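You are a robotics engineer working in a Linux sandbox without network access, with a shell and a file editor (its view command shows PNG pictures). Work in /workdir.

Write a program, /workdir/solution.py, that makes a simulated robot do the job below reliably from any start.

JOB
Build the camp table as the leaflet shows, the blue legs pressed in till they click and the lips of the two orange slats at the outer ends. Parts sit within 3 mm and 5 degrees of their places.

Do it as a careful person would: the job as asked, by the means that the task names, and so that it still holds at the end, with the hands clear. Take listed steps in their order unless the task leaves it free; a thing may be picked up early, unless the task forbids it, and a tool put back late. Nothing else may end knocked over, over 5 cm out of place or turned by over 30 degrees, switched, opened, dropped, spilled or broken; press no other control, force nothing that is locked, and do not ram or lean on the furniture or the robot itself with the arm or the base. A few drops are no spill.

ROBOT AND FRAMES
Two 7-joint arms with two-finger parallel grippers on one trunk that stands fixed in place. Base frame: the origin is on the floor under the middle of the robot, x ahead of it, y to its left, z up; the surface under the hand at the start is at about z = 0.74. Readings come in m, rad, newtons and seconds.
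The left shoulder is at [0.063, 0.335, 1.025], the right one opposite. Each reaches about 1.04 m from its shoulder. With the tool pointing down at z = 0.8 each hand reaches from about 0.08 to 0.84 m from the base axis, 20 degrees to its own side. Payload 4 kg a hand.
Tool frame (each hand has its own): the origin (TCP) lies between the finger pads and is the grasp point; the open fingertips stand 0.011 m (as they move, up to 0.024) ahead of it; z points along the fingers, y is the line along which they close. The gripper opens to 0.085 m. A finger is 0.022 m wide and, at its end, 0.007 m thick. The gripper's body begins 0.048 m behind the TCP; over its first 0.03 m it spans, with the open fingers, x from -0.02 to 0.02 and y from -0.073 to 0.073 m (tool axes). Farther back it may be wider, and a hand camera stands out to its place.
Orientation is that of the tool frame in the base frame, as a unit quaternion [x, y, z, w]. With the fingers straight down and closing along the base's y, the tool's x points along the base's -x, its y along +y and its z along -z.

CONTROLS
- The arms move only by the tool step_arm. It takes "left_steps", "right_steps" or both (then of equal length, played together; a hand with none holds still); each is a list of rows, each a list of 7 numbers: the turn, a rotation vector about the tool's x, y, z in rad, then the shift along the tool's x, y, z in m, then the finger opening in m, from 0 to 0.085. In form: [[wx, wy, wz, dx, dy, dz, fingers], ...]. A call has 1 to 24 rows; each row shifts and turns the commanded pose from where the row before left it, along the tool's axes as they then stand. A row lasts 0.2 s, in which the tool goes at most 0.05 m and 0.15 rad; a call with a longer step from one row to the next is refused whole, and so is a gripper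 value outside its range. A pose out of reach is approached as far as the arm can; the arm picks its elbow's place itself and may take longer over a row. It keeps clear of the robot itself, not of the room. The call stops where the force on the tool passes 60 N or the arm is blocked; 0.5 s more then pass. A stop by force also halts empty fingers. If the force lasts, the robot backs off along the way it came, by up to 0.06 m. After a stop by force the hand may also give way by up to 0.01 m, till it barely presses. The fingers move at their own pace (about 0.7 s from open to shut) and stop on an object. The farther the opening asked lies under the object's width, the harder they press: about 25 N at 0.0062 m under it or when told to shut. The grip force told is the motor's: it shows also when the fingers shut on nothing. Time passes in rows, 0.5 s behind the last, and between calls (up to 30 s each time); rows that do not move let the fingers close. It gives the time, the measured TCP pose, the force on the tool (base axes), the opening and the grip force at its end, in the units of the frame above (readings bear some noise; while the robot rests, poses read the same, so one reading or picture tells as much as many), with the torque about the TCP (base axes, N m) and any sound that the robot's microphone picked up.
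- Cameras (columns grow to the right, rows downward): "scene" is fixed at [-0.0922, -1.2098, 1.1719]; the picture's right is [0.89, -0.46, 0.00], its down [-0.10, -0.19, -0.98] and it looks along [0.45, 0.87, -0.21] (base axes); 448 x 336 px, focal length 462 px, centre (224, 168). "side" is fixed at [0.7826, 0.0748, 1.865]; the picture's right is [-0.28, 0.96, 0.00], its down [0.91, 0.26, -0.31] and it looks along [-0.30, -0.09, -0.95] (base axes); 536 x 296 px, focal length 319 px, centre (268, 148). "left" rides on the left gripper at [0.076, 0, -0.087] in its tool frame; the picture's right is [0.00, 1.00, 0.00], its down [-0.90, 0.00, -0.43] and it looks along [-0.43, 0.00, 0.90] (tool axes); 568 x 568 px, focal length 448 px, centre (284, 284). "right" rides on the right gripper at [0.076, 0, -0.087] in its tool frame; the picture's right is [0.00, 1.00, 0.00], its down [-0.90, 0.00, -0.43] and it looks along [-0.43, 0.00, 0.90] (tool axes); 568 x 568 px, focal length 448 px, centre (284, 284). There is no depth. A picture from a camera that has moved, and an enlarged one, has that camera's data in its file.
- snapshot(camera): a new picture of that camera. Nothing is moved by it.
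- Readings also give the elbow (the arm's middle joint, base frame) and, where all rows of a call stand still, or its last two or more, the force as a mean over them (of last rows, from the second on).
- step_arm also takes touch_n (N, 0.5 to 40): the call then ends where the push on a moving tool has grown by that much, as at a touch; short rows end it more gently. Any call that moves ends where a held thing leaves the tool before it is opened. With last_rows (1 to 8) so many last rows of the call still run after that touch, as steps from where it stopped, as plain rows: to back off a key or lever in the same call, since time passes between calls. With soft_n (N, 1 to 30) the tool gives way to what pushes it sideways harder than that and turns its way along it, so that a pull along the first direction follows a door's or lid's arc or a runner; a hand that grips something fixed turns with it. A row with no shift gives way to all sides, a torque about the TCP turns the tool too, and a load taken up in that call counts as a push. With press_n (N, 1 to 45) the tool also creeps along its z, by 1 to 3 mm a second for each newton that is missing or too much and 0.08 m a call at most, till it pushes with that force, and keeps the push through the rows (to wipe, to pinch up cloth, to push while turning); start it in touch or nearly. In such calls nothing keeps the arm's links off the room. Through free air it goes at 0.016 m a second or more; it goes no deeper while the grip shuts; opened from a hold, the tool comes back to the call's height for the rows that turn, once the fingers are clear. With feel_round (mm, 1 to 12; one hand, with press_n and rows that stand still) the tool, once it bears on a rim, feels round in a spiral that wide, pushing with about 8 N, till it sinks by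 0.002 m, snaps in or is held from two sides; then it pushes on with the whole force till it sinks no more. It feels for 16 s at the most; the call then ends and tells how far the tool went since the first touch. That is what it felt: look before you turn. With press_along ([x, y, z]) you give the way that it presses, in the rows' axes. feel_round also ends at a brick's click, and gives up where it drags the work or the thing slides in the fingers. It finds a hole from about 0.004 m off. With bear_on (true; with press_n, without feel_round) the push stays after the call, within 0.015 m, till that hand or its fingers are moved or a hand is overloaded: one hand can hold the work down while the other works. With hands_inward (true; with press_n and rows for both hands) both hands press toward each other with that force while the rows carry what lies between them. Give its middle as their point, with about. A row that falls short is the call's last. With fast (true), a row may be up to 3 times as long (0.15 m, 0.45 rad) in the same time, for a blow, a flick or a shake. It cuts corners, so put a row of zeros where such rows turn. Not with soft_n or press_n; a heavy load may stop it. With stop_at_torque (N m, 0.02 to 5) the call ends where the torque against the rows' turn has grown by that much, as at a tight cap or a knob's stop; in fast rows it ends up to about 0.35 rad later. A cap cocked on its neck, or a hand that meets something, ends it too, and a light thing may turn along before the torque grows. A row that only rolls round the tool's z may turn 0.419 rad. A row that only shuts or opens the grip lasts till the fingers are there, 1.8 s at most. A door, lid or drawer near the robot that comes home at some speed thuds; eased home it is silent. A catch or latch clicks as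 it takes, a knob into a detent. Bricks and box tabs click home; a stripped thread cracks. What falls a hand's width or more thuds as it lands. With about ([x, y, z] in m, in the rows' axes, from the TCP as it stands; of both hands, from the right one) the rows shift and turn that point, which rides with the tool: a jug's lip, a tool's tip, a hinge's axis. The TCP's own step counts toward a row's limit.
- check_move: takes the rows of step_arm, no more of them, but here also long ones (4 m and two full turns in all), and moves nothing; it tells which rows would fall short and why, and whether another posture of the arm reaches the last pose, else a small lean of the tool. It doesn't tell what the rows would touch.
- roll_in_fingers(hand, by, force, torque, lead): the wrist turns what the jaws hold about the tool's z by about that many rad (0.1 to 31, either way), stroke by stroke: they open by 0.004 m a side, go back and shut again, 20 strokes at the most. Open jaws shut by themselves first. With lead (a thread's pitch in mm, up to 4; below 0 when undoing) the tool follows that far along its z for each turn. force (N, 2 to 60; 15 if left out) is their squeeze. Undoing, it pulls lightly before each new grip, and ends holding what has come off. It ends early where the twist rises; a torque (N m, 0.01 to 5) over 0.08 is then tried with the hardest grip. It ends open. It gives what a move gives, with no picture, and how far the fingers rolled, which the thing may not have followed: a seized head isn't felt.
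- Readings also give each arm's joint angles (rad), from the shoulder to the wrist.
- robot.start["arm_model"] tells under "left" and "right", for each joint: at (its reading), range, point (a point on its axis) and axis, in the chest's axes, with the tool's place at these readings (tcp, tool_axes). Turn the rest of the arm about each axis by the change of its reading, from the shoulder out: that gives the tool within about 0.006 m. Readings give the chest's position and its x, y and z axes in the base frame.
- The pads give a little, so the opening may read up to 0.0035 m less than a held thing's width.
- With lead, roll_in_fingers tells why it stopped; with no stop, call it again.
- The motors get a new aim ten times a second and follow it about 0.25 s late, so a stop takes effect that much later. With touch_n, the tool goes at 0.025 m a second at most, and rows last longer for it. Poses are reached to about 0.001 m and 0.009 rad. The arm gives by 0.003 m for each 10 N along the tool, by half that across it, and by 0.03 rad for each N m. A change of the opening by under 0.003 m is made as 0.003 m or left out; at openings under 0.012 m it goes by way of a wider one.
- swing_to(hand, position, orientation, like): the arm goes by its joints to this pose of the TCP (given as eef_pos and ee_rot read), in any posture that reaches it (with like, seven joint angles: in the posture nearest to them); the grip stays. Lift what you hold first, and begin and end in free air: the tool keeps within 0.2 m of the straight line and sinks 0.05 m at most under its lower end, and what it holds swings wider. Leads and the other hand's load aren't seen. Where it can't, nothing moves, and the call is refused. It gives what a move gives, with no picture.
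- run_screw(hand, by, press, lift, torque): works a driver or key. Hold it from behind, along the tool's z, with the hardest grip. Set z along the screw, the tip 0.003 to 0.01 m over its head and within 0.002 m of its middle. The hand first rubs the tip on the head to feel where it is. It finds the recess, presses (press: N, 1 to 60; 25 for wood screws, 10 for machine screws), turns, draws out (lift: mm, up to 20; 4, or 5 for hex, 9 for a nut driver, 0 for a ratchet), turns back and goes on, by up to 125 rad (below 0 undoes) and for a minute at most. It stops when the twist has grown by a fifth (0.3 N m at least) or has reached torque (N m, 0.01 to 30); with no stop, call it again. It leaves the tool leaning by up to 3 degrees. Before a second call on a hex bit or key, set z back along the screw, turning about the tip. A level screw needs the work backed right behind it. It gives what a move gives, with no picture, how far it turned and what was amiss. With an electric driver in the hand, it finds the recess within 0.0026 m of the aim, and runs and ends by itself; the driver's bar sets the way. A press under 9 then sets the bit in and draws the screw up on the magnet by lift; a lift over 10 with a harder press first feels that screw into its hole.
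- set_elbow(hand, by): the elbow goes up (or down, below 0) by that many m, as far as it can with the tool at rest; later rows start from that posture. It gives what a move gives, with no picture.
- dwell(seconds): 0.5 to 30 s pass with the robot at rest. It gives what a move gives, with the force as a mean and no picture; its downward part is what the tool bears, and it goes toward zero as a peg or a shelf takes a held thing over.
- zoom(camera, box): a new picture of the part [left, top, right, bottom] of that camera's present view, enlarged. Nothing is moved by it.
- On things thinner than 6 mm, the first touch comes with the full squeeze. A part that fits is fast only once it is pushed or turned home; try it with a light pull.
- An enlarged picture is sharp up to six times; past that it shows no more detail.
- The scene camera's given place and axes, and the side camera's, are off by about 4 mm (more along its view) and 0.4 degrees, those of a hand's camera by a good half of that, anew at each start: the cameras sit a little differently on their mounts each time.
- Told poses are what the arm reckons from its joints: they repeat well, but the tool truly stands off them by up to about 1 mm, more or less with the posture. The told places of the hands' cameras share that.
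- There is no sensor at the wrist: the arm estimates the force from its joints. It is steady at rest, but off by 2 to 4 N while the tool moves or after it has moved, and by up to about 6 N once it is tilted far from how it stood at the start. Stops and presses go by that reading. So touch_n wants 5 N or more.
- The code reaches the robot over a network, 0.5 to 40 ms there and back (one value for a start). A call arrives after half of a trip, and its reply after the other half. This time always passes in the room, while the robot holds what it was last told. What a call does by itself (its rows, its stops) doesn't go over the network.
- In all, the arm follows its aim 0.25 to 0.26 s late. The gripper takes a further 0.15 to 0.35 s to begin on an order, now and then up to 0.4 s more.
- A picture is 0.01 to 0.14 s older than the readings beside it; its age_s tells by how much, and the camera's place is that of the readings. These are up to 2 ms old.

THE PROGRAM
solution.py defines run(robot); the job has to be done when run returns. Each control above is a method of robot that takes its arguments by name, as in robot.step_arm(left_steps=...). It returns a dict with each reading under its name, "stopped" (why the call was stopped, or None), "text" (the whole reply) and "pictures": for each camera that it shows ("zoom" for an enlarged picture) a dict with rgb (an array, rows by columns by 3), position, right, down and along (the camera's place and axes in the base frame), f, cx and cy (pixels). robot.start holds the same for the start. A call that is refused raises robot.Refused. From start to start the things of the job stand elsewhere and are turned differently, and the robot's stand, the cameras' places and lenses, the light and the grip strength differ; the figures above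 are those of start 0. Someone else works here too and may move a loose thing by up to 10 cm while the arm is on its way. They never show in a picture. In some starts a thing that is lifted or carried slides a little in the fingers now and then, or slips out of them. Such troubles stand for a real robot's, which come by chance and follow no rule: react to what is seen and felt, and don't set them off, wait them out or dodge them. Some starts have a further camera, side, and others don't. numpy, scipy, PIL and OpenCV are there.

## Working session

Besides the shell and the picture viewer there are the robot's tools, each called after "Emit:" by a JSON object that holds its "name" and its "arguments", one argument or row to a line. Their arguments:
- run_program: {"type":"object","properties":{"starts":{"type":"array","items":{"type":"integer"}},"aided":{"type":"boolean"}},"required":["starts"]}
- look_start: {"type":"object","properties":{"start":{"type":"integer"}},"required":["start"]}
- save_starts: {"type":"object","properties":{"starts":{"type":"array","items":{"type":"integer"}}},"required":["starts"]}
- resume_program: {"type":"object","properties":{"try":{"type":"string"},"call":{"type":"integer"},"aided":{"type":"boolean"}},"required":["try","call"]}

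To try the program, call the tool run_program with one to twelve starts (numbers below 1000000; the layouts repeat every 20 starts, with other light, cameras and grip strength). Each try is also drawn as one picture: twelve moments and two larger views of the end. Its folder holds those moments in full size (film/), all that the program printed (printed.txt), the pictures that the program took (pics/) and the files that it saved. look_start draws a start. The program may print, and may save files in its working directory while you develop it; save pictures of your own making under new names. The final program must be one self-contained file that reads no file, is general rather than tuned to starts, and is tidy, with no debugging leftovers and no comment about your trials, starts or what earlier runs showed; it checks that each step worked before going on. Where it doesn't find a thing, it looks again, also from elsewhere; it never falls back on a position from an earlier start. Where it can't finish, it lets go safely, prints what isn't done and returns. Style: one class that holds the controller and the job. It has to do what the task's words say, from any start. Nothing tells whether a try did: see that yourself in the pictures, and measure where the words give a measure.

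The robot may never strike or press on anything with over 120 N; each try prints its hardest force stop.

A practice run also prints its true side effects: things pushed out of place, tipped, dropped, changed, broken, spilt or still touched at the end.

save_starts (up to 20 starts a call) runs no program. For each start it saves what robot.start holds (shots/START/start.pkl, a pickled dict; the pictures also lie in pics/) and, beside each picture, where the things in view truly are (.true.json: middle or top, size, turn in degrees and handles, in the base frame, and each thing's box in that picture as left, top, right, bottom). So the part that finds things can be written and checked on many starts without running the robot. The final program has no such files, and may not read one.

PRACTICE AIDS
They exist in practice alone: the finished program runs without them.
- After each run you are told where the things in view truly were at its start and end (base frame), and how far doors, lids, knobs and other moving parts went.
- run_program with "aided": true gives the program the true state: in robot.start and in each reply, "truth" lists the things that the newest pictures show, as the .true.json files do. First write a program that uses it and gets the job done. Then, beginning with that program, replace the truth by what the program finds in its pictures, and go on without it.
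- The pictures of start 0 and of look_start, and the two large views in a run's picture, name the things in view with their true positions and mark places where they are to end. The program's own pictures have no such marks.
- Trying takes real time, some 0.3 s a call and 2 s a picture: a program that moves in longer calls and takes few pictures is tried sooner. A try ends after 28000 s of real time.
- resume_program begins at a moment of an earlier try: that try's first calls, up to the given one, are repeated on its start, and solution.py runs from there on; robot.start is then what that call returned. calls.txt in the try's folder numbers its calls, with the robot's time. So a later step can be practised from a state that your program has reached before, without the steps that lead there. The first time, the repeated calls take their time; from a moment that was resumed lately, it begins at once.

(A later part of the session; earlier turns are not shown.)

```bash
cd /workdir; cat src/a_geometry.py src/d6_job.py
```

```text
"""Builds the camp table with two arms, guided by the two hand cameras.

Every part is a small 3-D model whose edges are fitted to the pictures. Poses
are 4 x 4 matrices in the base frame; lengths are in metres.
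"""
import itertools
from contextlib import suppress
from functools import lru_cache
from types import SimpleNamespace

import cv2
import numpy as np
from scipy import ndimage
from scipy.spatial import ConvexHull
from scipy.spatial.transform import Rotation

HANDS = ("left", "right")
SLATS = ("bamboo", "orange")
SPINE, SKIDS, RAILS = ("spine", 0), [("skid", 1), ("skid", -1)], [("rail", -1), ("rail", 1)]
UP = np.array([0.0, 0.0, 1.0])
DEG = np.pi / 180
MM = 0.001

# Measures of the kit.
SKID_AT = 0.105          # skid from the spine's middle
SOCKET_AT = 0.070        # socket from the skid's middle
PEG_PITCH = 0.042
PIN_AT = 0.086           # a leg's pin over its foot
PIN_WIDTH = 0.010
LEG_FOOT = -0.008        # a clicked leg's foot over the skid's axis
RAIL_OVER_FOOT = 0.089   # a seated rail's axis over the leg's foot
SLAT_OVER_RAIL = 0.015
MAT_THICKNESS = 0.015
RACK_HEIGHT = 0.008      # a stored slat's underside over the mat
CUP_HEIGHT = 0.010       # a stored leg's foot over the mat

# How far off its place a part is lined up, and the two strokes that bring it in.
STROKES = {"skid": (0.028, 0.013, 0.017), "leg": (0.026, 0.012, 0.014),
           "rail": (0.023, 0.013, 0.010), "slat": (0.018, 0.0102, 0.0)}
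# How far off (mm) and askew (degrees) a part may look while it can only be in its place.
SLACK = {"spine": ((12, 12, 3.5), 6), "skid": ((4, 24, 3.5), 6), "leg": ((5, 5, 4.5), 4),
         "rail": ((5, 5, 3.5), 2.5), "slat": ((5, 5, 3.5), 3)}


# ---------------------------------------------------------------- poses

def first(items):
    return items[0]


def shift(x=0.0, y=0.0, z=0.0):
    pose = np.eye(4)
    pose[:3, 3] = x, y, z
    return pose


def turn(axis, angle):
    pose = np.eye(4)
    pose[:3, :3] = Rotation.from_euler(axis, angle).as_matrix()
    return pose


def nudge(delta):
    """The pose of a shift and a rotation vector."""
    pose = shift(*delta[:3])
    pose[:3, :3] = Rotation.from_rotvec(delta[3:]).as_matrix()
    return pose


def inverse(pose):
    return np.linalg.inv(pose)


def apply(pose, points):
    return points @ pose[:3, :3].T + pose[:3, 3]


def moved(pose, offset):
    return shift(*offset) @ pose


def unit(vectors):
    return vectors / (np.linalg.norm(vectors, axis=-1, keepdims=True) + 1e-12)


def wrap(angle, period=2 * np.pi):
    return (angle + period / 2) % period - period / 2


def heading(pose):
    return np.arctan2(pose[1, 0], pose[0, 0])


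def distance(a, b):
    return np.linalg.norm(a[:3, 3] - b[:3, 3])


def angle_between(a, b):
    return Rotation.from_matrix(a[:3, :3].T @ b[:3, :3]).magnitude()


def level(pose):
    """The upright frame with the same place and heading."""
    return shift(*pose[:3, 3]) @ turn("z", heading(pose))


def pointing_down(place, yaw, lean=0.0):
    """A tool pose with its camera toward yaw, the fingers leaning that way."""
    return shift(*place) @ turn("z", yaw) @ turn("y", -lean) @ turn("x", np.pi)


# ---------------------------------------------------------------- shapes

def block(x, y, z, paint="plain"):
    """A box, from its (low, high) ranges or half sizes."""
    spans = [np.sort(s) if np.ndim(s) else (-s, s) for s in (x, y, z)]
    corners = np.array(list(itertools.product(*spans))) * MM
    edges = [(a, b) for a, b in itertools.combinations(corners, 2) if np.sum(a != b) == 1]
    return SimpleNamespace(corners=corners, edges=edges, rings=[], cones=[], paint=paint)


def post(x, z, radii, paint="plain"):
    """An upright cylinder or cone."""
    rings = [np.array([x, height, radius]) * MM for height, radius in zip(z, radii)]
    corners = np.vstack([ring_points(ring, 12)[0] for ring in rings])
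    return SimpleNamespace(corners=corners, edges=[], rings=rings, cones=[rings], paint=paint)


def hull(corners, edges=()):
    corners = np.array(corners, float) * MM
    return SimpleNamespace(corners=corners, edges=[corners[list(e)] for e in edges],
                           rings=[], cones=[], paint="plain")


def ring_points(ring, count):
    x, z, radius = ring
    a = (np.arange(count) + 0.5) * 2 * np.pi / count
    zero = np.zeros(count)
    return (np.c_[x + radius * np.cos(a), radius * np.sin(a), zero + z],
            np.c_[-np.sin(a), np.cos(a), zero])


def line_points(a, b, spacing=1.5 * MM, most=40):
    count = int(np.clip(np.linalg.norm(b - a) / spacing, 3, most))
    along = (np.arange(count)[:, None] + 0.5) / count
    return a + along * (b - a), np.tile(unit(b - a), (count, 1))


def skin_points(surface, spacing):
    """Points spread over a convex hull's triangles."""
    points = []
    for a, b, c in surface.points[surface.simplices]:
        n = int(max(np.linalg.norm(d) for d in (a - b, b - c, c - a)) / spacing) + 1
        points += [(i * a + j * b + (n - i - j) * c) / n
                   for i in range(n + 1) for j in range(n + 1 - i)]
    points = np.array(points)
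    return points[np.unique(np.round(points / (0.6 * spacing)), axis=0, return_index=True)[1]]


def make_shape(solids, rims=(), lines=(), spacing=5 * MM):
    """Joins convex solids, the rims of round holes and further lines into a model."""
    hulls = [ConvexHull(s.corners) for s in solids]
    rings = [r for s in solids for r in s.rings] + [np.array(r) * MM for r in rims]
    edges = [e for s in solids for e in s.edges] + [np.array(e) * MM for e in lines]
    samples = [line_points(a, b) for a, b in edges]
    samples += [ring_points(r, int(np.clip(r[2] / (0.25 * MM), 10, 32))) for r in rings]
    samples = samples or [(np.zeros((0, 3)), np.zeros((0, 3)))]
    skins = [skin_points(h, spacing) for h in hulls]
    corners = np.vstack([s.corners for s in solids])
    return SimpleNamespace(
        planes=[np.unique(np.round(h.equations, 6), axis=0) for h in hulls],
        points=np.vstack([p for p, _ in samples]), tangents=np.vstack([t for _, t in samples]),
        cones=[c for s in solids for c in s.cones], corners=corners,
        solids=[s.corners for s in solids],
        skin=np.vstack(skins + [corners]), radius=np.linalg.norm(corners, axis=1).max(),
        paint=np.concatenate([[s.paint] * len(k) for s, k in zip(solids, skins)]))


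def spine_shape():
    solids = [block(24.6, 21.6, 11.6)]
    for side in (-1, 1):
        solids += [block((side * 24.6, side * 94), 8.8, 8.8),
                   block((side * 94, side * 114.5), 6, 6)]
    return make_shape(solids)


def skid_shape():
    solids, rims, mouth = [block(14, 11, 12)], [], []
    for side in (-1, 1):
        solids += [block((side * 14, side * 62), 8.8, (-11.8, 9.8)),
                   post(side * 70, (-12, 12), (12, 12))]
        rims.append((side * 70, 12, 8.5))
        square = [(x, side * 11, z) for x, z in ((-7.5, -7.5), (7.5, -7.5), (7.5, 7.5), (-7.5, 7.5))]
        mouth += [(square[i - 1], square[i]) for i in range(4)]
    return make_shape(solids, rims, mouth)


def leg_shape():
    return make_shape([post(0, (0, 74), (7, 7), "blue"), post(0, (74, 80), (7.5, 7.5)),
                       post(0, (80, 92), (5, 5)), post(0, (92, 97), (5, 2.8))])


def rail_shape():
    solids = [block(146, 9, 9)]
    for x in range(-126, 127, 42):
        solids += [post(x, (9, 16.5), (4.1, 4.1)), post(x, (16.5, 21), (4.1, 2.2))]
    return make_shape(solids, [(x, z, 5.4) for x in (-105, 105) for z in (-9, 9)])


def slat_shape(lip):
    solids = [block(95, 19, 6, "warm")] + [block(95, (14, 19), (6, 15), "warm")] * lip
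    return make_shape(solids, [(x, z, 4.6) for x in (-70, 70) for z in (-6, 6)])


def fingertip(opening):
    """How far the fingertips stand ahead of the TCP."""
    return np.sqrt(0.05715 ** 2 - (opening / 2 - 0.0049) ** 2) - 0.0327


def pads(opening_mm):
    """The two pads with their rounded ends, and those of their edges that show well."""
    h, t = opening_mm / 2, fingertip(opening_mm * MM) / MM
    w, r, rear, end = 10.9, 4.9, t - 37.5, t - 0.2
    corner = [(w - r + r * np.cos(a), end - r + r * np.sin(a)) for a in (0, 0.6, 1.1, np.pi / 2)]
    section = [(side * x, z) for side in (-1, 1) for x, z in [(w, rear)] + corner]
    solids, lines = [], []
    for side in (-1, 1):
        face, rubber, back = side * h, side * (h + 1.5), side * (h + 6.6)
        solids.append(hull([(x, y, z) for x, z in section for y in (face, back)]))
        lines += [((x, y, rear), (x, y, end - r))
                  for x, y in ((-w, face), (w, face), (w, rubber), (w, back))]
        lines += [((r - w, face, end), (w - r, face, end)), ((-w, face, rear), (w, face, rear))]
        lines += [((x, face, z), (x, back, z)) for x, z in ((w, rear), corner[1])]
    return solids, lines


def fingers(opening_mm):
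    h, t = opening_mm / 2, fingertip(opening_mm * MM) / MM
    sections = [(11, [(h + 6, t - 4), (h + 13.2, t - 7), (h + 13.2, t - 24), (h + 6, t - 24)]),
                (11, [(h + 6, t - 24), (h + 13.2, t - 24), (h + 20, t - 40), (h + 6, t - 40)]),
                (14, [(h, t - 37), (h + 19, t - 32), (h + 30, t - 47), (h + 2, t - 66)]),
                (20, [(h + 1, t - 52), (h + 26, t - 42), (62 + h / 4, -70), (62 + h / 4, -97),
                      (min(h + 1, 20), -97)])]
    return pads(opening_mm)[0] + [
        hull([(x, side * y, z) for x in (-half_width, half_width) for y, z in section])
        for side in (-1, 1) for half_width, section in sections]


def pads_shape(opening_mm):
    solids, lines = pads(opening_mm)
    return make_shape(solids, lines=lines)


@lru_cache(maxsize=None)
def fingers_shape(opening_mm):
    return make_shape(fingers(opening_mm), spacing=50 * MM)


@lru_cache(maxsize=None)
def hand_shape(opening_mm):
    """The gripper with its camera and wrist, in the tool's frame."""
    return make_shape(fingers(opening_mm) + [
        block(20, 40, (-100, -48)), block((-55, 40), 38, (-125, -85)),
        block((40, 98), 14, (-122, -85)), block((-40, 78), 46, (-180, -125)),
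        block(44, 44, (-310, -180))], spacing=7 * MM)


SHAPES = {"spine": spine_shape(), "skid": skid_shape(), "leg": leg_shape(), "rail": rail_shape(),
          "bamboo": slat_shape(lip=False), "orange": slat_shape(lip=True)}
LEG_TOP = make_shape([post(0, (72, 97), (9, 7))], spacing=40 * MM)
MOUTHS = make_shape([hull(block(82, 12, 12).corners / MM)], [(-70, 12, 8.5), (70, 12, 8.5)], spacing=40 * MM)
LEAFLET = make_shape(
    [hull([(x, y, z) for y in (-210, 210) for x, z in ((0, 4), (150, 266), (192, 0))],
          [(0, 1), (3, 4), (0, 3), (1, 4)])], spacing=40 * MM)
MAT = make_shape([block(165, 440, (-MAT_THICKNESS / MM, 0))], spacing=1)
RACK = make_shape([block(53, 24, (0, 8))], spacing=40 * MM)
CUP = make_shape([block(28, 22, (0, 10)), post(0, (10, 28), (12, 12))], spacing=40 * MM)
SITE = make_shape([block(148, 82, (-12, 125))], spacing=20 * MM)


def body(shape, pose):
    return SimpleNamespace(shape=shape, pose=pose)


def new_part(kind, pose):
    return SimpleNamespace(kind=kind, shape=SHAPES[kind], pose=pose, pressed=False)


def skin_of(thing):
    return apply(thing.pose, thing.shape.skin)


def stands(part):
    return part.kind == "leg" and part.pose[2, 2] > 0.8


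def among(thing, things):
    return any(thing is other for other in things)


def solids_of(thing):
    """The planes of a body's convex solids, and where each solid's planes begin."""
    groups = thing.shape.planes
    return np.vstack(groups) @ inverse(thing.pose), np.cumsum([0] + [len(g) for g in groups[:-1]])


def gap(points, solids):
    """A lower bound of the distance from the points to the solids."""
    planes, starts = solids
    depth = points @ planes[:, :3].T + planes[:, 3]
    return np.maximum.reduceat(depth, starts, axis=1).min()


def clearance(points, things, beyond=0.04):
    """How far the points stay from the things, told up to a limit."""
    least = beyond
    for thing in things:
        near, corners = points, apply(thing.pose, thing.shape.corners)
        for axis in (2, 1, 0):
            along, span = near[:, axis], corners[:, axis]
            near = near[(along > span.min() - least) & (along < span.max() + least)]
        if len(near):
            least = min(least, gap(near, solids_of(thing)))
        if least <= 0:
            break
    return least


def hidden(points, eye, solids):
    """Which points the solids hide from the eye."""
    planes, starts = solids
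    here = points @ planes[:, :3].T + planes[:, 3] + 0.3 * MM
    there = planes[:, :3] @ eye + planes[:, 3] + 0.3 * MM
    cross = here / (here - there + 1e-12)
    enter = np.where(here > 0, np.where(there > 0, 2.0, cross), 0.0)
    leave = np.where((here <= 0) & (there > 0), cross, 1.0)
    return (np.maximum.reduceat(enter, starts, axis=1)
            < np.minimum.reduceat(leave, starts, axis=1)).any(axis=1)


    # ------------------------------------------------------------ the job

    def stand_on_mat(self, hand, tool):
        """Lowers the held part onto the mat and lets it settle flat between the fingers."""
        part = self.held[hand]
        self.move(hand, moved(tool, -0.5 * MM * UP), 0.005, touch_n=8)
        self.set_fingers(hand, part.width + 0.004)
        self.set_fingers(hand, 0)
        self.move(hand, moved(self.aim[hand], -0.7 * MM * UP))
        part.grip = inverse(self.tool(hand)) @ level(part.pose)

    def line_up(self, hand, key, same, offset):
        """Brings the held part to its goal plus the offset, measuring both as it goes."""
        part, sliding = self.held[hand], key[0] == "skid"

        def wanted(lift=0.0):
            return moved(self.goal(key), offset + lift * UP) @ same

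        self.travel(hand, within_reach(self.shoulder[hand], wanted(0.025) @ inverse(part.grip)))
        views = [self.look(hand)]
        self.track(views, parents(key))
        self.travel(hand, wanted(0.006) @ inverse(part.grip))
        (self.stand_on_mat if sliding else self.glide)(hand, wanted() @ inverse(part.grip))
        slack = np.array([0.4, 0.4, 1.0] if part.kind == "leg" else [0.8, 0.8, 0.8]) * MM
        for _ in range(4):
            view = self.look(hand, resting=sliding)
            self.track(views + [view], parents(key))
            pose, goal = part.pose, wanted()
            if sliding:
                pose, goal[2, 3] = level(pose), pose[2, 3]
            error = (goal - pose)[:3, 3]
            if misfit(part.kind, pose, goal)[1] > 0.8 * DEG:
                self.move(hand, goal @ inverse(pose) @ (self.aim[hand] if sliding else view.tool), 0.005)
            elif (np.abs(error) > slack).any():
                lead = (self.aim[hand] - view.tool)[:3, 3] * (1, 1, not sliding)
                self.move(hand, moved(self.aim[hand], error + np.clip(lead, -MM, MM) - lead), 0.005)
            else:
                break

    def feed(self, hand, direction, entry, rest):
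        """Slides the lined-up part in; if it catches early on, it is wiggled."""
        def lag():
            return (self.aim[hand] - self.tool(hand))[:3, 3] @ direction

        self.move(hand, moved(self.aim[hand], entry * direction), 0.003)
        side = unit(np.cross(direction, (1, 0, 0.01)))
        for radius in (0.0012, 0.0024):
            if lag() > 0.0025:
                circle = [radius * (np.cos(a) * side + np.sin(a) * np.cross(direction, side))
                          for a in np.arange(9) * np.pi / 4]
                self.play({hand: [moved(self.aim[hand], offset) for offset in circle + [np.zeros(3)]]})
        if lag() > 0.0025:
            return False
        self.move(hand, moved(self.aim[hand], rest * direction), 0.004)
        return lag() < 0.005

    def insert(self, hand, key, same):
        """Lines the held part up and slides it in, trying anew where it catches."""
        kind, part = key[0], self.held[hand]
        way_off, entry, rest = STROKES.get(kind, STROKES["slat"])
        for _ in range(3):
            direction = -key[1] * self.slots[SPINE].pose[:3, 0] if kind == "skid" else -UP
            self.line_up(hand, key, same, -way_off * direction)
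            start, end = self.aim[hand], moved(part.pose, (entry + rest) * direction)
            if self.feed(hand, direction, entry, rest):
                if kind in ("skid", "leg"):
                    return
                self.look(hand)
                offset, angle = misfit(kind, part.pose, end)
                if angle < 1.6 * DEG and offset[2] < 0.0025 + 0.25 * rest:
                    return
            self.move(hand, start, 0.006)
        raise Setback(f"the {kind} does not go in")

    def bring(self, key):
        """Fetches a part and fits it; tells the hand and the part."""
        kind = key[0]
        hand, same = self.fetch(kind, moved(self.goal(key), 0.008 * (kind in SLATS) * UP))
        part = self.held[hand]
        if kind == "spine":
            self.set_down(hand, self.site @ same)
            return hand, part
        self.insert(hand, key, same)
        clicked = kind == "leg" and self.bear_down(hand, 30, until_click=True)
        if kind == "rail":
            self.bear_down(hand, 10)
        if kind not in SLATS:
            self.relax(hand, self.goal(key)[:3, 1 if kind == "skid" else 2])
        if kind != "skid":
            part.pose = self.goal(key) @ same
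        if clicked:
            self.seat(part, key)
        self.let_go(hand)
        return hand, part

    def upright_at(self, hand, place):
        """The handiest tool pose at a place, as upright and as little turned as can be, and its cost."""
        return min(((strain(self.shoulder[hand], tool) + abs(more) / 90 + abs(lean) / 10, tool)
                    for more in range(-180, 180, 30) for lean in (0, -12, 12, 24)
                    for tool in [pointing_down(place, heading(self.aim[hand]) + more * DEG, lean * DEG)]),
                   key=first)

    def press_home(self, hand, part, key):
        """Presses on the part's middle with the shut fingertips; a leg till it clicks."""
        top = 0.006 if part.kind in SLATS else part.shape.corners[:, 2].max()
        tool = self.upright_at(hand, part.pose[:3, 3] + (top + fingertip(0)) * UP)[1]
        self.poke(hand, tool, 0.015)
        if part.kind != "leg":
            self.bear_down(hand, 10)
        elif self.bear_down(hand, 38, until_click=True):
            self.seat(part, key)
        self.relax(hand, UP)
        self.glide(hand, moved(self.aim[hand], 0.03 * UP))

    def confirm(self, hand, part, key):
        """Looks whether the part that was just let go sits in its place."""
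        self.opening[hand] = 0.06
        views = []
        for back in (0.03, 0.08):
            pose = within_reach(self.shoulder[hand], self.aim[hand] @ shift(z=-back))
            if strain(self.shoulder[hand], pose) == np.inf:
                pose = self.upright_at(hand, part.pose[:3, 3] + (0.06 + back) * UP)[1]
            self.travel(hand, pose)
            views.append(self.look(hand))
        self.track(views, [SPINE, *SKIDS] if key[0] == "skid" else parents(key))
        if not (self.locate([part], views, (1.5, 1.5, 1.5, 1, 1, 1), (4, 4, 6, 3, 3, 2)) and self.sits(part, key)):
            raise Setback(f"the {part.kind} does not sit in its place")
        self.seat(part, key)

    def inspect(self):
        """Measures the frame from four sides with an empty hand."""
        views = self.look_round(self.slots[SPINE].pose)
        self.track(views, [SPINE, *SKIDS])
        return views

    def skids_out(self):
        """How far the worst socket stands off its place on the spine."""
        sockets = np.outer((-1, 1), (SOCKET_AT, 0, 0))
        return max((np.abs((apply(inverse(self.goal(key)) @ self.slots[key].pose, sockets))[:, 1]).max()
                    for key in filter(self.slots.get, SKIDS)), default=0)

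    def square_up(self):
        """Pushes the skids against the spine's shoulders, with a shut hand at each end."""
        spine = self.slots[SPINE].pose
        centred = spine @ shift((inverse(spine) @ self.site)[0, 3])
        starts = {}
        for hand, side in zip(HANDS, (1, -1)):
            skid = self.slots["skid", side]
            end = (inverse(centred) @ (skid.pose if skid else spine @ shift(side * SKID_AT)))[0, 3]
            starts[hand] = end + side * 0.032

        def behind_hub(along, lift=0.0):
            place = apply(centred, np.array([along, 0, fingertip(0) - 0.007 + lift]))
            return pointing_down(place, heading(centred) - np.pi / 2)

        for hand in sorted(HANDS, key=lambda h: h != self.busy):
            if not self.poke(hand, behind_hub(starts[hand]), 0.03):
                raise Setback("there is no room behind a skid")
        ends = {hand: np.sign(start) * 0.1255 for hand, start in starts.items()}
        self.play({hand: [behind_hub(x) for x in np.linspace(starts[hand], ends[hand], 12)] for hand in HANDS})
        self.play({hand: [behind_hub(ends[hand] * more) for more in (1.03, 1.06, 1.09)] for hand in HANDS})
        self.slots[SPINE].pose = centred
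        for key in self.skid_with_legs(1) + self.skid_with_legs(-1):
            self.slots[key].pose = self.goal(key)
        for hand in HANDS:
            self.glide(hand, behind_hub(ends[hand] * 1.09, 0.13))
        self.inspect()

    def prepare(self, kind):
        """Clears the site, and squares the frame up as far as the next part needs it."""
        if kind == "spine":
            self.choose_site()
        for _ in range(8):
            for part in [p for p in self.loose(*self.KIT) if p.kind != kind and self.in_the_way(p)][:1]:
                self.shift_aside(part)
        if kind == "rail":
            self.inspect()
        play = {"skid": 0.010, "leg": 0.003, "rail": 0.0015}.get(kind, np.inf)
        if not any(map(self.slots.get, RAILS)) and self.skids_out() > play:
            self.square_up()

    def fill(self, key):
        """One step of the leaflet: fetches a part, fits it, and checks it unless it has clicked."""
        if not self.loaded_hand():
            self.prepare(key[0])
        hand, part = self.bring(key)
        if part.kind in (*SLATS, "leg") and not self.slots[key]:
            self.press_home(hand, part, key)
        if not self.slots[key]:
            self.confirm(hand, part, key)

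    def finish_started(self):
        """Presses home and checks any loose part that is already in its place."""
        for key in self.ready_slots():
            for part in self.loose(key[0]):
                if self.slots[key] or not self.sits(part, key, 2, 0.018):
                    continue
                if not part.pressed:
                    hand = min(HANDS, key=lambda h: self.upright_at(h, part.pose[:3, 3] + 0.05 * UP)[0])
                    part.pressed = True
                    self.make_way_for(hand)
                    self.press_home(hand, part, key)
                    if not self.slots[key]:
                        self.confirm(hand, part, key)
                elif self.sits(part, key, 1.2):
                    self.seat(part, key)

    def work(self, setbacks):
        """Builds on from whatever state the scene is in, and checks the result."""
        if setbacks:
            self.withdraw()
        if self.site is None:
            self.explore()
        elif setbacks > 1 or not self.loaded_hand():
            self.empty_hands()
            self.review(thorough=setbacks > 2)
            self.finish_started()
        while self.open_slots():
            self.fill(self.open_slots()[0])
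        self.check_built(self.inspect())
        if self.open_slots():
            raise Setback("the finished table is not as it should be")

    def empty_hands(self):
        while hand := self.loaded_hand():
            self.lay_aside(hand)

    def give_up(self):
        """Leaves nothing in the hands: what has no better place is lowered till it rests."""
        self.succeeds(self.withdraw)
        self.succeeds(self.empty_hands)
        while hand := self.loaded_hand():
            below = moved(self.aim[hand], (self.table - self.aim[hand][2, 3]) * UP)
            self.succeeds(lambda: self.move(hand, below, 0.02, touch_n=8))
            if self.held[hand]:
                self.succeeds(lambda: self.let_go(hand))

    def succeeds(self, action):
        try:
            action()
            return True
        except (Setback, self.robot.Refused) as trouble:
            print("setback:", trouble)
            return False

    def build(self):
        setbacks, fewest_open = 0, len(self.slots)
        while not (done := self.succeeds(lambda: self.work(setbacks))) and setbacks < self.PATIENCE:
            setbacks = 1 if len(self.open_slots()) < fewest_open else setbacks + 1
            fewest_open = min(fewest_open, len(self.open_slots()))
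        if not done:
            self.give_up()
        for hand in HANDS:
            self.succeeds(lambda: self.park(hand))
        left = ", ".join(dict.fromkeys(kind for kind, _ in self.open_slots()))
        print("the table is built" if done else f"not done: {left or 'the last check'}")


def run(robot):
    TableBuilder(robot).build()
```

```bash
cd /workdir; cat src/d3_finding.py src/d4_places.py
```

```text
    # ------------------------------------------------------------ finding things

    def forget(self, part):
        self.parts = [p for p in self.parts if p is not part]

    def built(self):
        return [part for part in self.slots.values() if part]

    def loose(self, *kinds):
        taken = self.built() + list(self.held.values())
        return [part for part in self.parts if part.kind in kinds and not among(part, taken)]

    def missing(self, *kinds):
        return sum(self.KIT[kind] for kind in kinds) - sum(part.kind in kinds for part in self.parts)

    def find_mat(self, views):
        top = self.table + MAT_THICKNESS
        found = match(make_chart(views, self.AREA, top), "mat", 1, np.arange(-15, 16) * DEG)
        if not found:
            raise Setback("the mat is not seen")
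        pose = shift(*found[0][:2], top) @ turn("z", found[0][2])
        self.mat = body(MAT, fit([body(MAT, pose)], views, (3, 3, 0, 0, 0, 0.5), pose).motion @ pose)

    def find_leaflet(self, views):
        chart = make_chart(views, self.AREA, self.table + 0.01)
        options = []
        for x, y, yaw in match(chart, "leaflet", 5, np.arange(-60, 61, 3) * DEG):
            pose = shift(x, y, self.table) @ turn("z", yaw)
            result = fit([body(LEAFLET, pose)], views, (12, 15, 0, 0, 0, 2), pose)
            if result.share > 0.35 and result.count > 50:
                options.append((result.count * (result.share - 0.25), result.motion @ pose))
        return body(LEAFLET, max(options, key=first)[1]) if options else None

    def relief(self, things):
        """A height map of the table, the mat and the things."""
        size = [int((high - low) / CELL) for low, high in (self.AREA[2:], self.AREA[:2])]
        heights = np.full(size, self.table, np.float32)
        solids = [apply(thing.pose, corners) for thing in [self.mat, *things] for corners in thing.shape.solids]
        for corners in sorted(solids, key=lambda c: c[:, 2].max()):
            cells = np.round((corners[:, :2] - self.AREA[::2]) / CELL).astype(np.int32)
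            cv2.fillConvexPoly(heights, cv2.convexHull(cells), float(corners[:, 2].max()))
        return heights

    def read_map(self, chart, points):
        cells = np.round((points[..., :2] - self.AREA[::2]) / CELL).astype(int)
        return chart[np.clip(cells[..., 1], 0, len(chart) - 1), np.clip(cells[..., 0], 0, chart.shape[1] - 1)]

    def resting(self, kind, frame, way, relief):
        """The pose in which a part, lying that way in the level frame, comes to rest."""
        rolls = [0, -8, 8, -14, 14, -22, 22, -32, 32] if kind in SLATS and self.site is not None else [0]
        pitches = np.r_[-15:16] if self.site is None else np.r_[-40:-15:3, -15:16, 16:41:3]
        tilts = np.array(list(itertools.product(pitches, rolls)))
        poses = np.tile(np.eye(4), (len(tilts), 1, 1))
        poses[:, :3, :3] = Rotation.from_euler("YX", tilts * DEG).as_matrix()
        poses = frame @ poses @ way
        points = SHAPES[kind].skin @ poses[:, :3, :3].transpose(0, 2, 1) + poses[:, None, :3, 3]
        rises = (self.read_map(relief, points) - points[..., 2]).max(axis=1)
        best = np.argmin(rises + 1e-5 * np.abs(tilts).sum(axis=1))
        return moved(poses[best], rises[best] * UP)

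    def candidates(self, kind, views, raised):
        """For each place where a part of that kind may be: the poses it may have there."""
        top, count = self.mat.pose[2, 3], 3 * self.missing(*SLATS if kind in SLATS else [kind]) // 2 + 3
        corners = apply(self.mat.pose, self.mat.shape.corners)
        low, high = corners.min(axis=0), corners.max(axis=0)
        area = (low[0] - 0.03, high[0] + 0.22, low[1] - 0.12, high[1] + 0.12)
        blockers = self.parts + [f for f in self.fixtures if f.shape is LEAFLET]
        below = [part for part in self.parts if skin_of(part)[:, 2].max() < top + 2 * raised + 0.005]
        relief = self.relief(below + [f for f in self.fixtures if f.shape is not LEAFLET])
        ways = ways_to_lie(kind)
        if kind in SLATS and self.site is None:
            relief, ways = relief + RACK_HEIGHT, [way for way in ways if way[2, 2] > 0.7]
        places = [[moved(self.goal(key), lift * UP) for lift in (0, 0.008)]
                  for key in self.ready_slots() if key[0] == kind != "spine" and not raised]
        outlines = [(kind, 0.019 + raised, ways)] * (kind != "leg")
        if kind in SLATS and self.site is not None and not raised:
            outlines.append(("slat on edge", 0.042, [way for way in ways if abs(way[2, 2]) < 0.7]))
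        for name, height, turns in outlines:
            for x, y, yaw in match(make_chart(views, area, top + height, blockers), name, count):
                places.append([self.resting(kind, shift(x, y, top) @ turn("z", yaw), way, relief) for way in turns])
        if kind == "leg" and not raised:
            for x, y in match_standing(views, area, top + CUP_HEIGHT, blockers, count + 4):
                places.append([shift(x, y, top + foot) for foot in (CUP_HEIGHT, 0)])
            known = [thing for thing in blockers if among(thing.shape, (LEAFLET, SHAPES["leg"]))]
            for middle, axis in match_fallen(views, area, top, known, count) if self.site is not None else ():
                frame = spanning(middle - axis, middle + axis)
                places.append([frame @ turn("y", -np.arcsin(axis[2])) @ way for way in ways]
                              + [self.resting(kind, frame, way, relief) for way in ways])
        return places

    def weigh(self, part, views):
        """Fits a supposed part and tells how much speaks for it; nothing where it is not there."""
        if paint_share(part, views, self.parts) < 0.25:
            return 0.0
        result = self.measure_loose(part, views, 5)
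        part.pose = result.poses[0]
        paint = paint_share(part, views, self.parts)
        if result.count < 200 or result.share < 0.36 or paint < 0.45:
            return 0.0
        if any(share_within(skin_of(part), decoy) > 0.8 for decoy in self.decoys if decoy.kind == part.kind):
            return 0.0
        if part.kind in SLATS:
            paint = 0.2 + paint_share(part, views, self.parts, part.kind)
        return result.evidence * paint * (1 if part.pose[2, 2] > 0.7 else 0.8)

    def search(self, kind, views, raised):
        """The likeliest part of that kind at each place where one may be, with its weight."""
        found = []
        for poses in self.candidates(kind, views, raised):
            parts = [new_part(kind, pose) for pose in poses]
            found.append(max(((self.weigh(part, views), part) for part in parts), key=first))
        return found

    def find_parts(self, views, least=CLEARLY_SEEN):
        """Adds the parts that the views show with at least that weight and the model lacks."""
        heights = (0.0,) if self.site is None else (0.0, 0.016, 0.06, 0.10)
        slats_missing = self.missing(*SLATS)
        for kind in filter(self.missing, self.KIT):
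            found = [option for raised in heights for option in self.search(kind, views, raised)]
            for weight, part in sorted(found, key=first, reverse=True):
                apart = all(share_within(skin_of(part), other) < 0.3 for other in self.parts)
                if weight > least and apart and self.missing(kind):
                    if kind == "skid":
                        self.turn_right_side_up(part, views)
                    self.parts.append(part)
        if slats_missing and not self.missing(*SLATS):
            self.sort_slats(views)

    def sort_slats(self, views):
        """Tells the orange slats from the others by comparing their colours."""
        def orangeness(slat):
            others = [part for part in self.parts if part is not slat]
            return (paint_share(slat, views, others, "orange") - paint_share(slat, views, others, "bamboo")
                    + 0.02 * (slat.kind == "orange"))

        slats = sorted(self.loose(*SLATS), key=orangeness, reverse=True)
        for slat, kind in zip(slats, sorted((slat.kind for slat in slats), reverse=True)):
            slat.kind, slat.shape = kind, SHAPES[kind]

    def explore(self):
        """The first look round: the mat, the leaflet, the parts and what they are stored in."""
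        self.parts, self.fixtures = [], []
        for hand in HANDS[::-1]:
            self.unwind(hand)
        views, leaflet = [], None
        for lookouts, least in ((self.LOOKOUTS, CLEARLY_SEEN), (self.FURTHER_LOOKOUTS, FAINTLY_SEEN)):
            views += self.survey(lookouts)
            self.find_mat(views)
            leaflet = leaflet or self.find_leaflet(views)
            self.fixtures = [leaflet] * bool(leaflet)
            self.find_parts(views, least)
            if leaflet and not self.missing(*self.KIT):
                break
        slats = self.loose(*SLATS)
        if not slats:
            raise Setback("no slat is seen")
        top = np.median([slat.pose[2, 3] for slat in slats]) - 0.006 - RACK_HEIGHT
        self.table, self.mat.pose[2, 3] = top - MAT_THICKNESS, top
        for part in slats + list(filter(stands, self.parts)):
            stored = shift(*part.pose[:2, 3], top) @ turn("z", heading(self.mat.pose))
            self.fixtures.append(body(CUP if part.kind == "leg" else RACK, stored))
        self.choose_site()

    def check_built(self, views):
        """Counts a built part as loose again where it has clearly left its place."""
        for key, part in reversed(self.slots.items()):
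            if part and part.kind != "leg" and not any(key in parents(k) for k in self.slots if self.slots[k]):
                result = self.measure([part], views, (2, 2, 1.5, 0.5, 0.5, 1), (3, 3, 6, 2, 3, 2))
                elsewhere = result.good and not self.sits(new_part(part.kind, result.poses[0]), key, 1.3)
                if result.count > 300 and (elsewhere or result.share < 0.2):
                    self.slots[key] = None

    def check_loose(self, views):
        """Measures the loose parts anew and forgets those that are clearly gone; tells if much has changed."""
        changed = False
        for part in self.loose(*self.KIT):
            result = self.measure_loose(part, views, 2.5, 10)
            if result.count > 300:
                changed |= distance(part.pose, result.poses[0]) > 0.005
                part.pose = result.poses[0]
                if not result.good or paint_share(part, views, [p for p in self.parts if p is not part]) < 0.3:
                    self.forget(part)
                    changed = True
        return changed

    def take_stock(self, views):
        """Brings the whole model in line with the views."""
        with suppress(Setback):
            self.track(views, [SPINE, *SKIDS])
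        self.find_parts(views)
        self.check_built(views)
        if self.check_loose(views):
            self.find_parts(views)

    def follow_up(self, views):
        """Closer views of the places where the views hint at a missing part."""
        known = list(self.parts)
        self.find_parts(views, FAINTLY_SEEN)
        hints = self.parts[len(known):]
        closer = [view for hint in hints[:2] for view in self.look_round(hint.pose)]
        self.parts = known
        return closer

    def review(self, thorough):
        """Looks round the place of the trouble, and farther afield while a part is missing."""
        spot = self.aim[self.busy]
        views = self.look_round(spot)
        if self.built() and np.hypot(*(self.slots[SPINE].pose - spot)[:2, 3]) > 0.12:
            views += self.look_round(self.slots[SPINE].pose)
        if not thorough:
            self.take_stock(views)
        for lookouts in (self.LOOKOUTS, self.FURTHER_LOOKOUTS):
            if thorough or self.missing(*self.KIT):
                views += self.survey(lookouts)
                views += self.follow_up(views)
                self.take_stock(views)
                thorough = False
        if self.missing(*self.KIT):
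            self.decoys = []
            self.find_parts(views, FAINTLY_SEEN)

    # ------------------------------------------------------------ places

    def open_slots(self):
        return [key for key, part in self.slots.items() if not part]

    def ready_slots(self):
        return [key for key in self.open_slots() if all(self.slots[parent] for parent in parents(key))]

    def goal(self, key):
        """Where the part of that slot belongs, going by the parts that carry it."""
        kind, index = key
        carriers = [self.slots[parent].pose for parent in parents(key)]
        if kind == "spine":
            return self.site
        if kind == "skid":
            return carriers[0] @ shift(index * SKID_AT) @ turn("z", -np.pi / 2)
        if kind == "leg":
            return carriers[0] @ shift(index[1] * SOCKET_AT, 0, LEG_FOOT)
        if kind == "rail":
            return spanning(*(apply(leg, RAIL_OVER_FOOT * UP) for leg in carriers))
        pegs = [apply(rail, np.array([index * PEG_PITCH, 0, SLAT_OVER_RAIL])) for rail in carriers]
        return spanning(*pegs[::-1] if index < 0 else pegs)

    def sits(self, part, key, lenience=1.0, proud=0.0):
        """Tells if the part is in that slot, or stands no more than so much proud of it."""
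        goal = self.goal(key)
        offset, angle = misfit(part.kind, part.pose, goal)
        offset[2] -= np.clip(offset[2], 0, proud)
        slack, most_askew = SLACK.get(part.kind, SLACK["slat"])
        askew = np.arccos(min(1.0, abs(long_axis(part.kind, part.pose) @ long_axis(part.kind, goal))))
        return ((np.abs(offset) < np.multiply(slack, (1, 1, lenience)) * MM).all()
                and askew < most_askew * lenience * DEG and angle < 12 * DEG)

    def seat(self, part, key):
        """Enters a part as built, its pose named the same way round as its goal."""
        goal = self.goal(key)
        twist = wrap(heading(part.pose) - heading(goal), np.pi) * (part.kind != "leg")
        part.pose = shift(*part.pose[:2, 3], goal[2, 3]) @ turn("z", heading(goal) + twist)
        self.slots[key] = part

    def skid_with_legs(self, side):
        return [key for key in (("skid", side), ("leg", (side, 1)), ("leg", (side, -1))) if self.slots[key]]

    def track(self, views, keys):
        """Measures anew all that is built, and then the parts of those slots, which have some play."""
        built = self.built()
        if not built:
            return
        if not (self.locate(built, views, (3, 3, 0, 0, 0, 1.2), (12, 8, 0, 0, 0, 3))
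                or self.locate(built, views, (30, 30, 0, 0, 0, 8))):
            raise Setback("the frame is no longer where it was")
        for key in (key for key in keys if self.slots[key] and key[0] != "leg"):
            group, spreads = [key], [(0.6, 0.6, 0, 0, 0, 0.3)]
            if key[0] == "skid":
                group = self.skid_with_legs(key[1])
                spreads = [(0.5, 0.7, 0, 0, 0, 0.4), (1, 7, 0, 0, 0, 2)]
            elif key == SPINE:
                spreads = [(1.5, 0.6, 0, 0, 0, 0.3), (12, 1, 0, 0, 0, 1)]
            if key[0] == "rail" or not all(map(self.slots.get, RAILS)):
                self.locate([self.slots[k] for k in group], views, *spreads)

    def room(self, things):
        """A map of the distance to the things and to the mat's edge."""
        return distance_map(np.abs(self.relief(things) - self.mat.pose[2, 3]) < MM)

    def room_at(self, room, points, yaw):
        """Places all over the mat, and the room that the points would have at each."""
        rows, columns = np.nonzero(self.room([]) > 0.01)
        places = np.c_[columns, rows] * CELL + self.AREA[::2]
        plan = np.unique(np.round(points[:, :2] / 0.004), axis=0) * 0.004 @ turn("z", yaw)[:2, :2].T
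        return places, np.min([self.read_map(room, places + point) for point in plan], axis=0)

    def choose_site(self):
        """The spine's place: clear of racks and mat edges, then of loose parts, then handy."""
        yaw = heading(self.mat.pose) + np.pi / 2
        places, hard = self.room_at(self.room(self.fixtures + self.loose(*SLATS, "leg")), SITE.skin, yaw)
        bare = self.relief(self.loose("rail", "skid")) - self.relief([]) < MM
        _, soft = self.room_at(distance_map(bare), SITE.skin, yaw)
        score = 10 * np.minimum(hard, 0.016) + np.minimum(soft, 0.04) - 0.15 * np.abs(places[:, 0] - 0.45)
        best = places[score > score.max() - 1e-4].mean(axis=0)
        self.site = shift(*best, self.mat.pose[2, 3] + 0.012) @ turn("z", yaw)

    def site_body(self):
        return body(SITE, self.slots[SPINE].pose if self.slots[SPINE] else self.site)

    def in_the_way(self, part):
        return clearance(skin_of(part), [self.site_body()]) < 0.004

    def spare_places(self, part, way):
        """Roomy poses on the mat, off the site, for a part that lies that way."""
        room = self.room([p for p in self.parts if p is not part] + self.fixtures + [self.site_body()])
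        points, options = apply(way, part.shape.skin), []
        for yaw in heading(self.mat.pose) + np.arange(0, 360, 30) * DEG:
            places, margin = self.room_at(room, points, yaw)
            score = np.minimum(margin, 0.035) - 0.02 * np.linalg.norm(places - self.site[:2, 3], axis=1)
            for side in (-1, 1):
                best = np.argmax(score + 0.01 * side * np.sign(places[:, 1] - self.site[1, 3]))
                if margin[best] > 0.006:
                    place = shift(*places[best], self.mat.pose[2, 3] - points[:, 2].min())
                    options.append((-score[best], place @ turn("z", yaw) @ way))
        return [pose for _, pose in sorted(options, key=first)]

    # ------------------------------------------------------------ planning grasps

    def crowding(self, part, tool, opening):
        """A cost for the lack of room round the hand at a pose and just behind it."""
        points = hand_shape(round(opening / MM)).skin
        points = apply(tool, np.vstack([points, points - (0, 0, 0.02)]))
        floor = min(points[:, 2].min() - self.table, clearance(points, [self.mat]))
        room = clearance(points, [t for t in self.parts + self.fixtures if t is not part], 0.008)
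        return np.inf if min(floor, room) < 0.0004 else 4 * float(ramp(room, 0.007, 0.0))

    def suits(self, part, way):
        """A cost for taking the part with that grasp, apart from the arm's strain."""
        itself = [body(part.shape, np.eye(4))]
        for tool, opening, need in ((way.tool, way.width + 0.003, 0.0003), (way.approach, way.opening, 0.0015)):
            if clearance(apply(tool, hand_shape(round(opening / MM)).skin), itself) < need:
                return np.inf
        cost = self.crowding(part, part.pose @ way.approach, way.opening)
        return max(cost, self.crowding(part, part.pose @ way.approach, way.width) - 1) if cost < np.inf else cost

    def strain_at(self, hand, tool):
        """The strain at a pose from which the hand has to rise."""
        if tool[2, 2] > -0.5:
            return np.inf
        return max(strain(self.shoulder[hand], pose) for pose in (tool, moved(tool, 0.03 * UP)))

    def picks(self, part, cramped=False):
        """The hands and grasps that reach a loose part, the handiest first."""
        options = [(way.cost + self.strain_at(hand, part.pose @ way.approach), hand, way)
                   for hand in HANDS for way in grasps_of(part, cramped)]
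        return sorted((option for option in options if option[0] < np.inf), key=first)

    def plan(self, part, goals, cramped=False):
        """The best hand and grasp to bring a loose part to one of the goals; None if there is none."""
        ends = [goal @ same for goal in goals for same in alike(part.kind)]
        best = SimpleNamespace(cost=np.inf)
        for cost, hand, way in self.picks(part, cramped):
            if cost >= best.cost:
                break
            places = sorted(((self.strain_at(hand, end @ way.tool), end) for end in ends), key=first)
            if places and cost + places[0][0] < best.cost:
                cost += self.suits(part, way)
            for more, end in places:
                if cost + more < best.cost:
                    more += self.crowding(part, end @ way.tool, way.width + 0.006)
                if cost + more < best.cost:
                    best = SimpleNamespace(cost=cost + more, hand=hand, way=way, part=part)
        return best if best.cost < np.inf else None

    def plan_any(self, parts, goals):
        """The best plan for any of the parts, with a cramped grasp only where no other will do."""
        for cramped in (False, True):
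            plans = list(filter(None, (self.plan(part, goals, cramped) for part in parts)))
            if plans:
                return min(plans, key=lambda plan: plan.cost)
        return None

    def frees(self, part, stroke):
        """Tells if the part can slide by that stroke, and can then be taken."""
        pose, skin, on_mat = part.pose, skin_of(part), self.room([]) > 0.01
        things = [thing for thing in [self.mat, *self.parts, *self.fixtures] if thing is not part]
        swept = np.vstack([skin + share * stroke for share in (0.3, 0.65, 1)])
        stays = self.read_map(on_mat, skin.mean(axis=0) + stroke) or (
            not self.read_map(on_mat, skin.mean(axis=0)) and np.linalg.norm(stroke) < 0.03)
        if not stays or min(clearance(swept, [thing]) for thing in things) < -0.003:
            return False
        part.pose = moved(pose, stroke)
        free = any(self.suits(part, way) < 3 for _, _, way in self.picks(part))
        part.pose = pose
        return free

    def plan_shove(self, part):
        """The shortest push with shut fingers that frees a hemmed-in part; None if there is none."""
        skin, axis = skin_of(part), long_axis(part.kind, part.pose)
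        middle = (skin.min(axis=0) + skin.max(axis=0)) / 2
        for length, quarters in itertools.product((0.02, 0.045, 0.075), range(4)):
            frame = spanning(middle - axis, middle + axis) @ turn("z", quarters * np.pi / 2)
            local, stroke = apply(inverse(frame), skin), length * frame[:3, 0]
            local = local[np.abs(local[:, 1]) < 0.011]
            rear = local[local[:, 0] < local[:, 0].min() + 0.007]
            options = []
            for hand, depth, yaw, lean in itertools.product(HANDS, (0.009, 0.006), range(4), (0, -15, 15, 30)):
                tip = apply(frame, np.array([rear[:, 0].min() - 0.017, 0, rear[:, 2].max() - depth]))
                start = pointing_down(tip, heading(frame) + yaw * np.pi / 2, lean * DEG) @ shift(z=-fingertip(0))
                end = moved(start, stroke + 0.005 * frame[:3, 0])
                cost = abs(lean) / 15 - 300 * depth + max(self.strain_at(hand, tool) for tool in (start, end))
                options.append((cost, SimpleNamespace(hand=hand, start=start, end=end)))
            for cost, plan in sorted(options, key=first) if self.frees(part, stroke) else ():
                poses = [(None, plan.start), (part, moved(plan.start, stroke / 2)), (part, plan.end)]
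                if cost < np.inf and all(self.crowding(pushed, tool, 0) < 3.5 for pushed, tool in poses):
                    return plan
        return None

    def best_turn(self, hand, goal):
        """Of the alike turns at the goal, the handiest for the held part; None if there is none."""
        part, options = self.held[hand], []
        for same in alike(part.kind):
            tool = goal @ same @ inverse(part.grip)
            cost = self.strain_at(hand, tool)
            if cost < np.inf:
                cost += min(9, self.crowding(part, tool, part.width + 0.006))
            options.append((cost, same))
        cost, same = min(options, key=first)
        return same if cost < np.inf else None

    def plan_handover(self, part, giver, way):
        """A meeting pose and a grasp by which the other hand gets the part a quarter turn further."""
        def strain_there(hand, tool):
            from_own_side = tool[1, 2] * self.shoulder[hand][1] < 0
            return self.strain_at(hand, tool) if from_own_side else np.inf

        taker, options = HANDS[giver == "left"], []
        for flip, quarters in itertools.product((np.eye(4), HALF_TURN), range(4)):
            meeting = shift(0.46, 0, self.table + 0.23) @ flip @ turn("x", (45 + 90 * quarters) * DEG)
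            cost = strain_there(giver, meeting @ way.tool)
            for other in grasps_from(part.kind, 1 - side_toward(-way.tool[:3, 2]) % 2) if cost < np.inf else ():
                if other.opening > other.width + 0.015:
                    options.append((cost + other.cost + strain_there(taker, meeting @ other.tool), other, meeting))
        giving = body(hand_shape(round(way.opening / MM)), way.tool)
        for cost, other, meeting in sorted(options, key=first):
            points = apply(other.tool, hand_shape(round(other.opening / MM)).skin)
            if (cost < np.inf and clearance(points, [giving]) > 0.018
                    and clearance(points, [body(part.shape, np.eye(4))]) > 0.004):
                return SimpleNamespace(cost=cost, giver=giver, taker=taker, way=other, meeting=meeting)
        return None

    def plan_turning(self, part):
        """The best pick-up of a part that lies wrong side up, such that it can be handed over."""
        for cramped in (False, True):
            best = SimpleNamespace(cost=np.inf)
            for cost, hand, way in self.picks(part, cramped):
                if cost >= best.cost:
                    break
                cost += self.suits(part, way)
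                handover = self.plan_handover(part, hand, way) if cost < best.cost else None
                if handover and cost + handover.cost < best.cost:
                    best = SimpleNamespace(cost=cost + handover.cost, hand=hand, way=way, part=part)
            if best.cost < np.inf:
                return best
        return None
```

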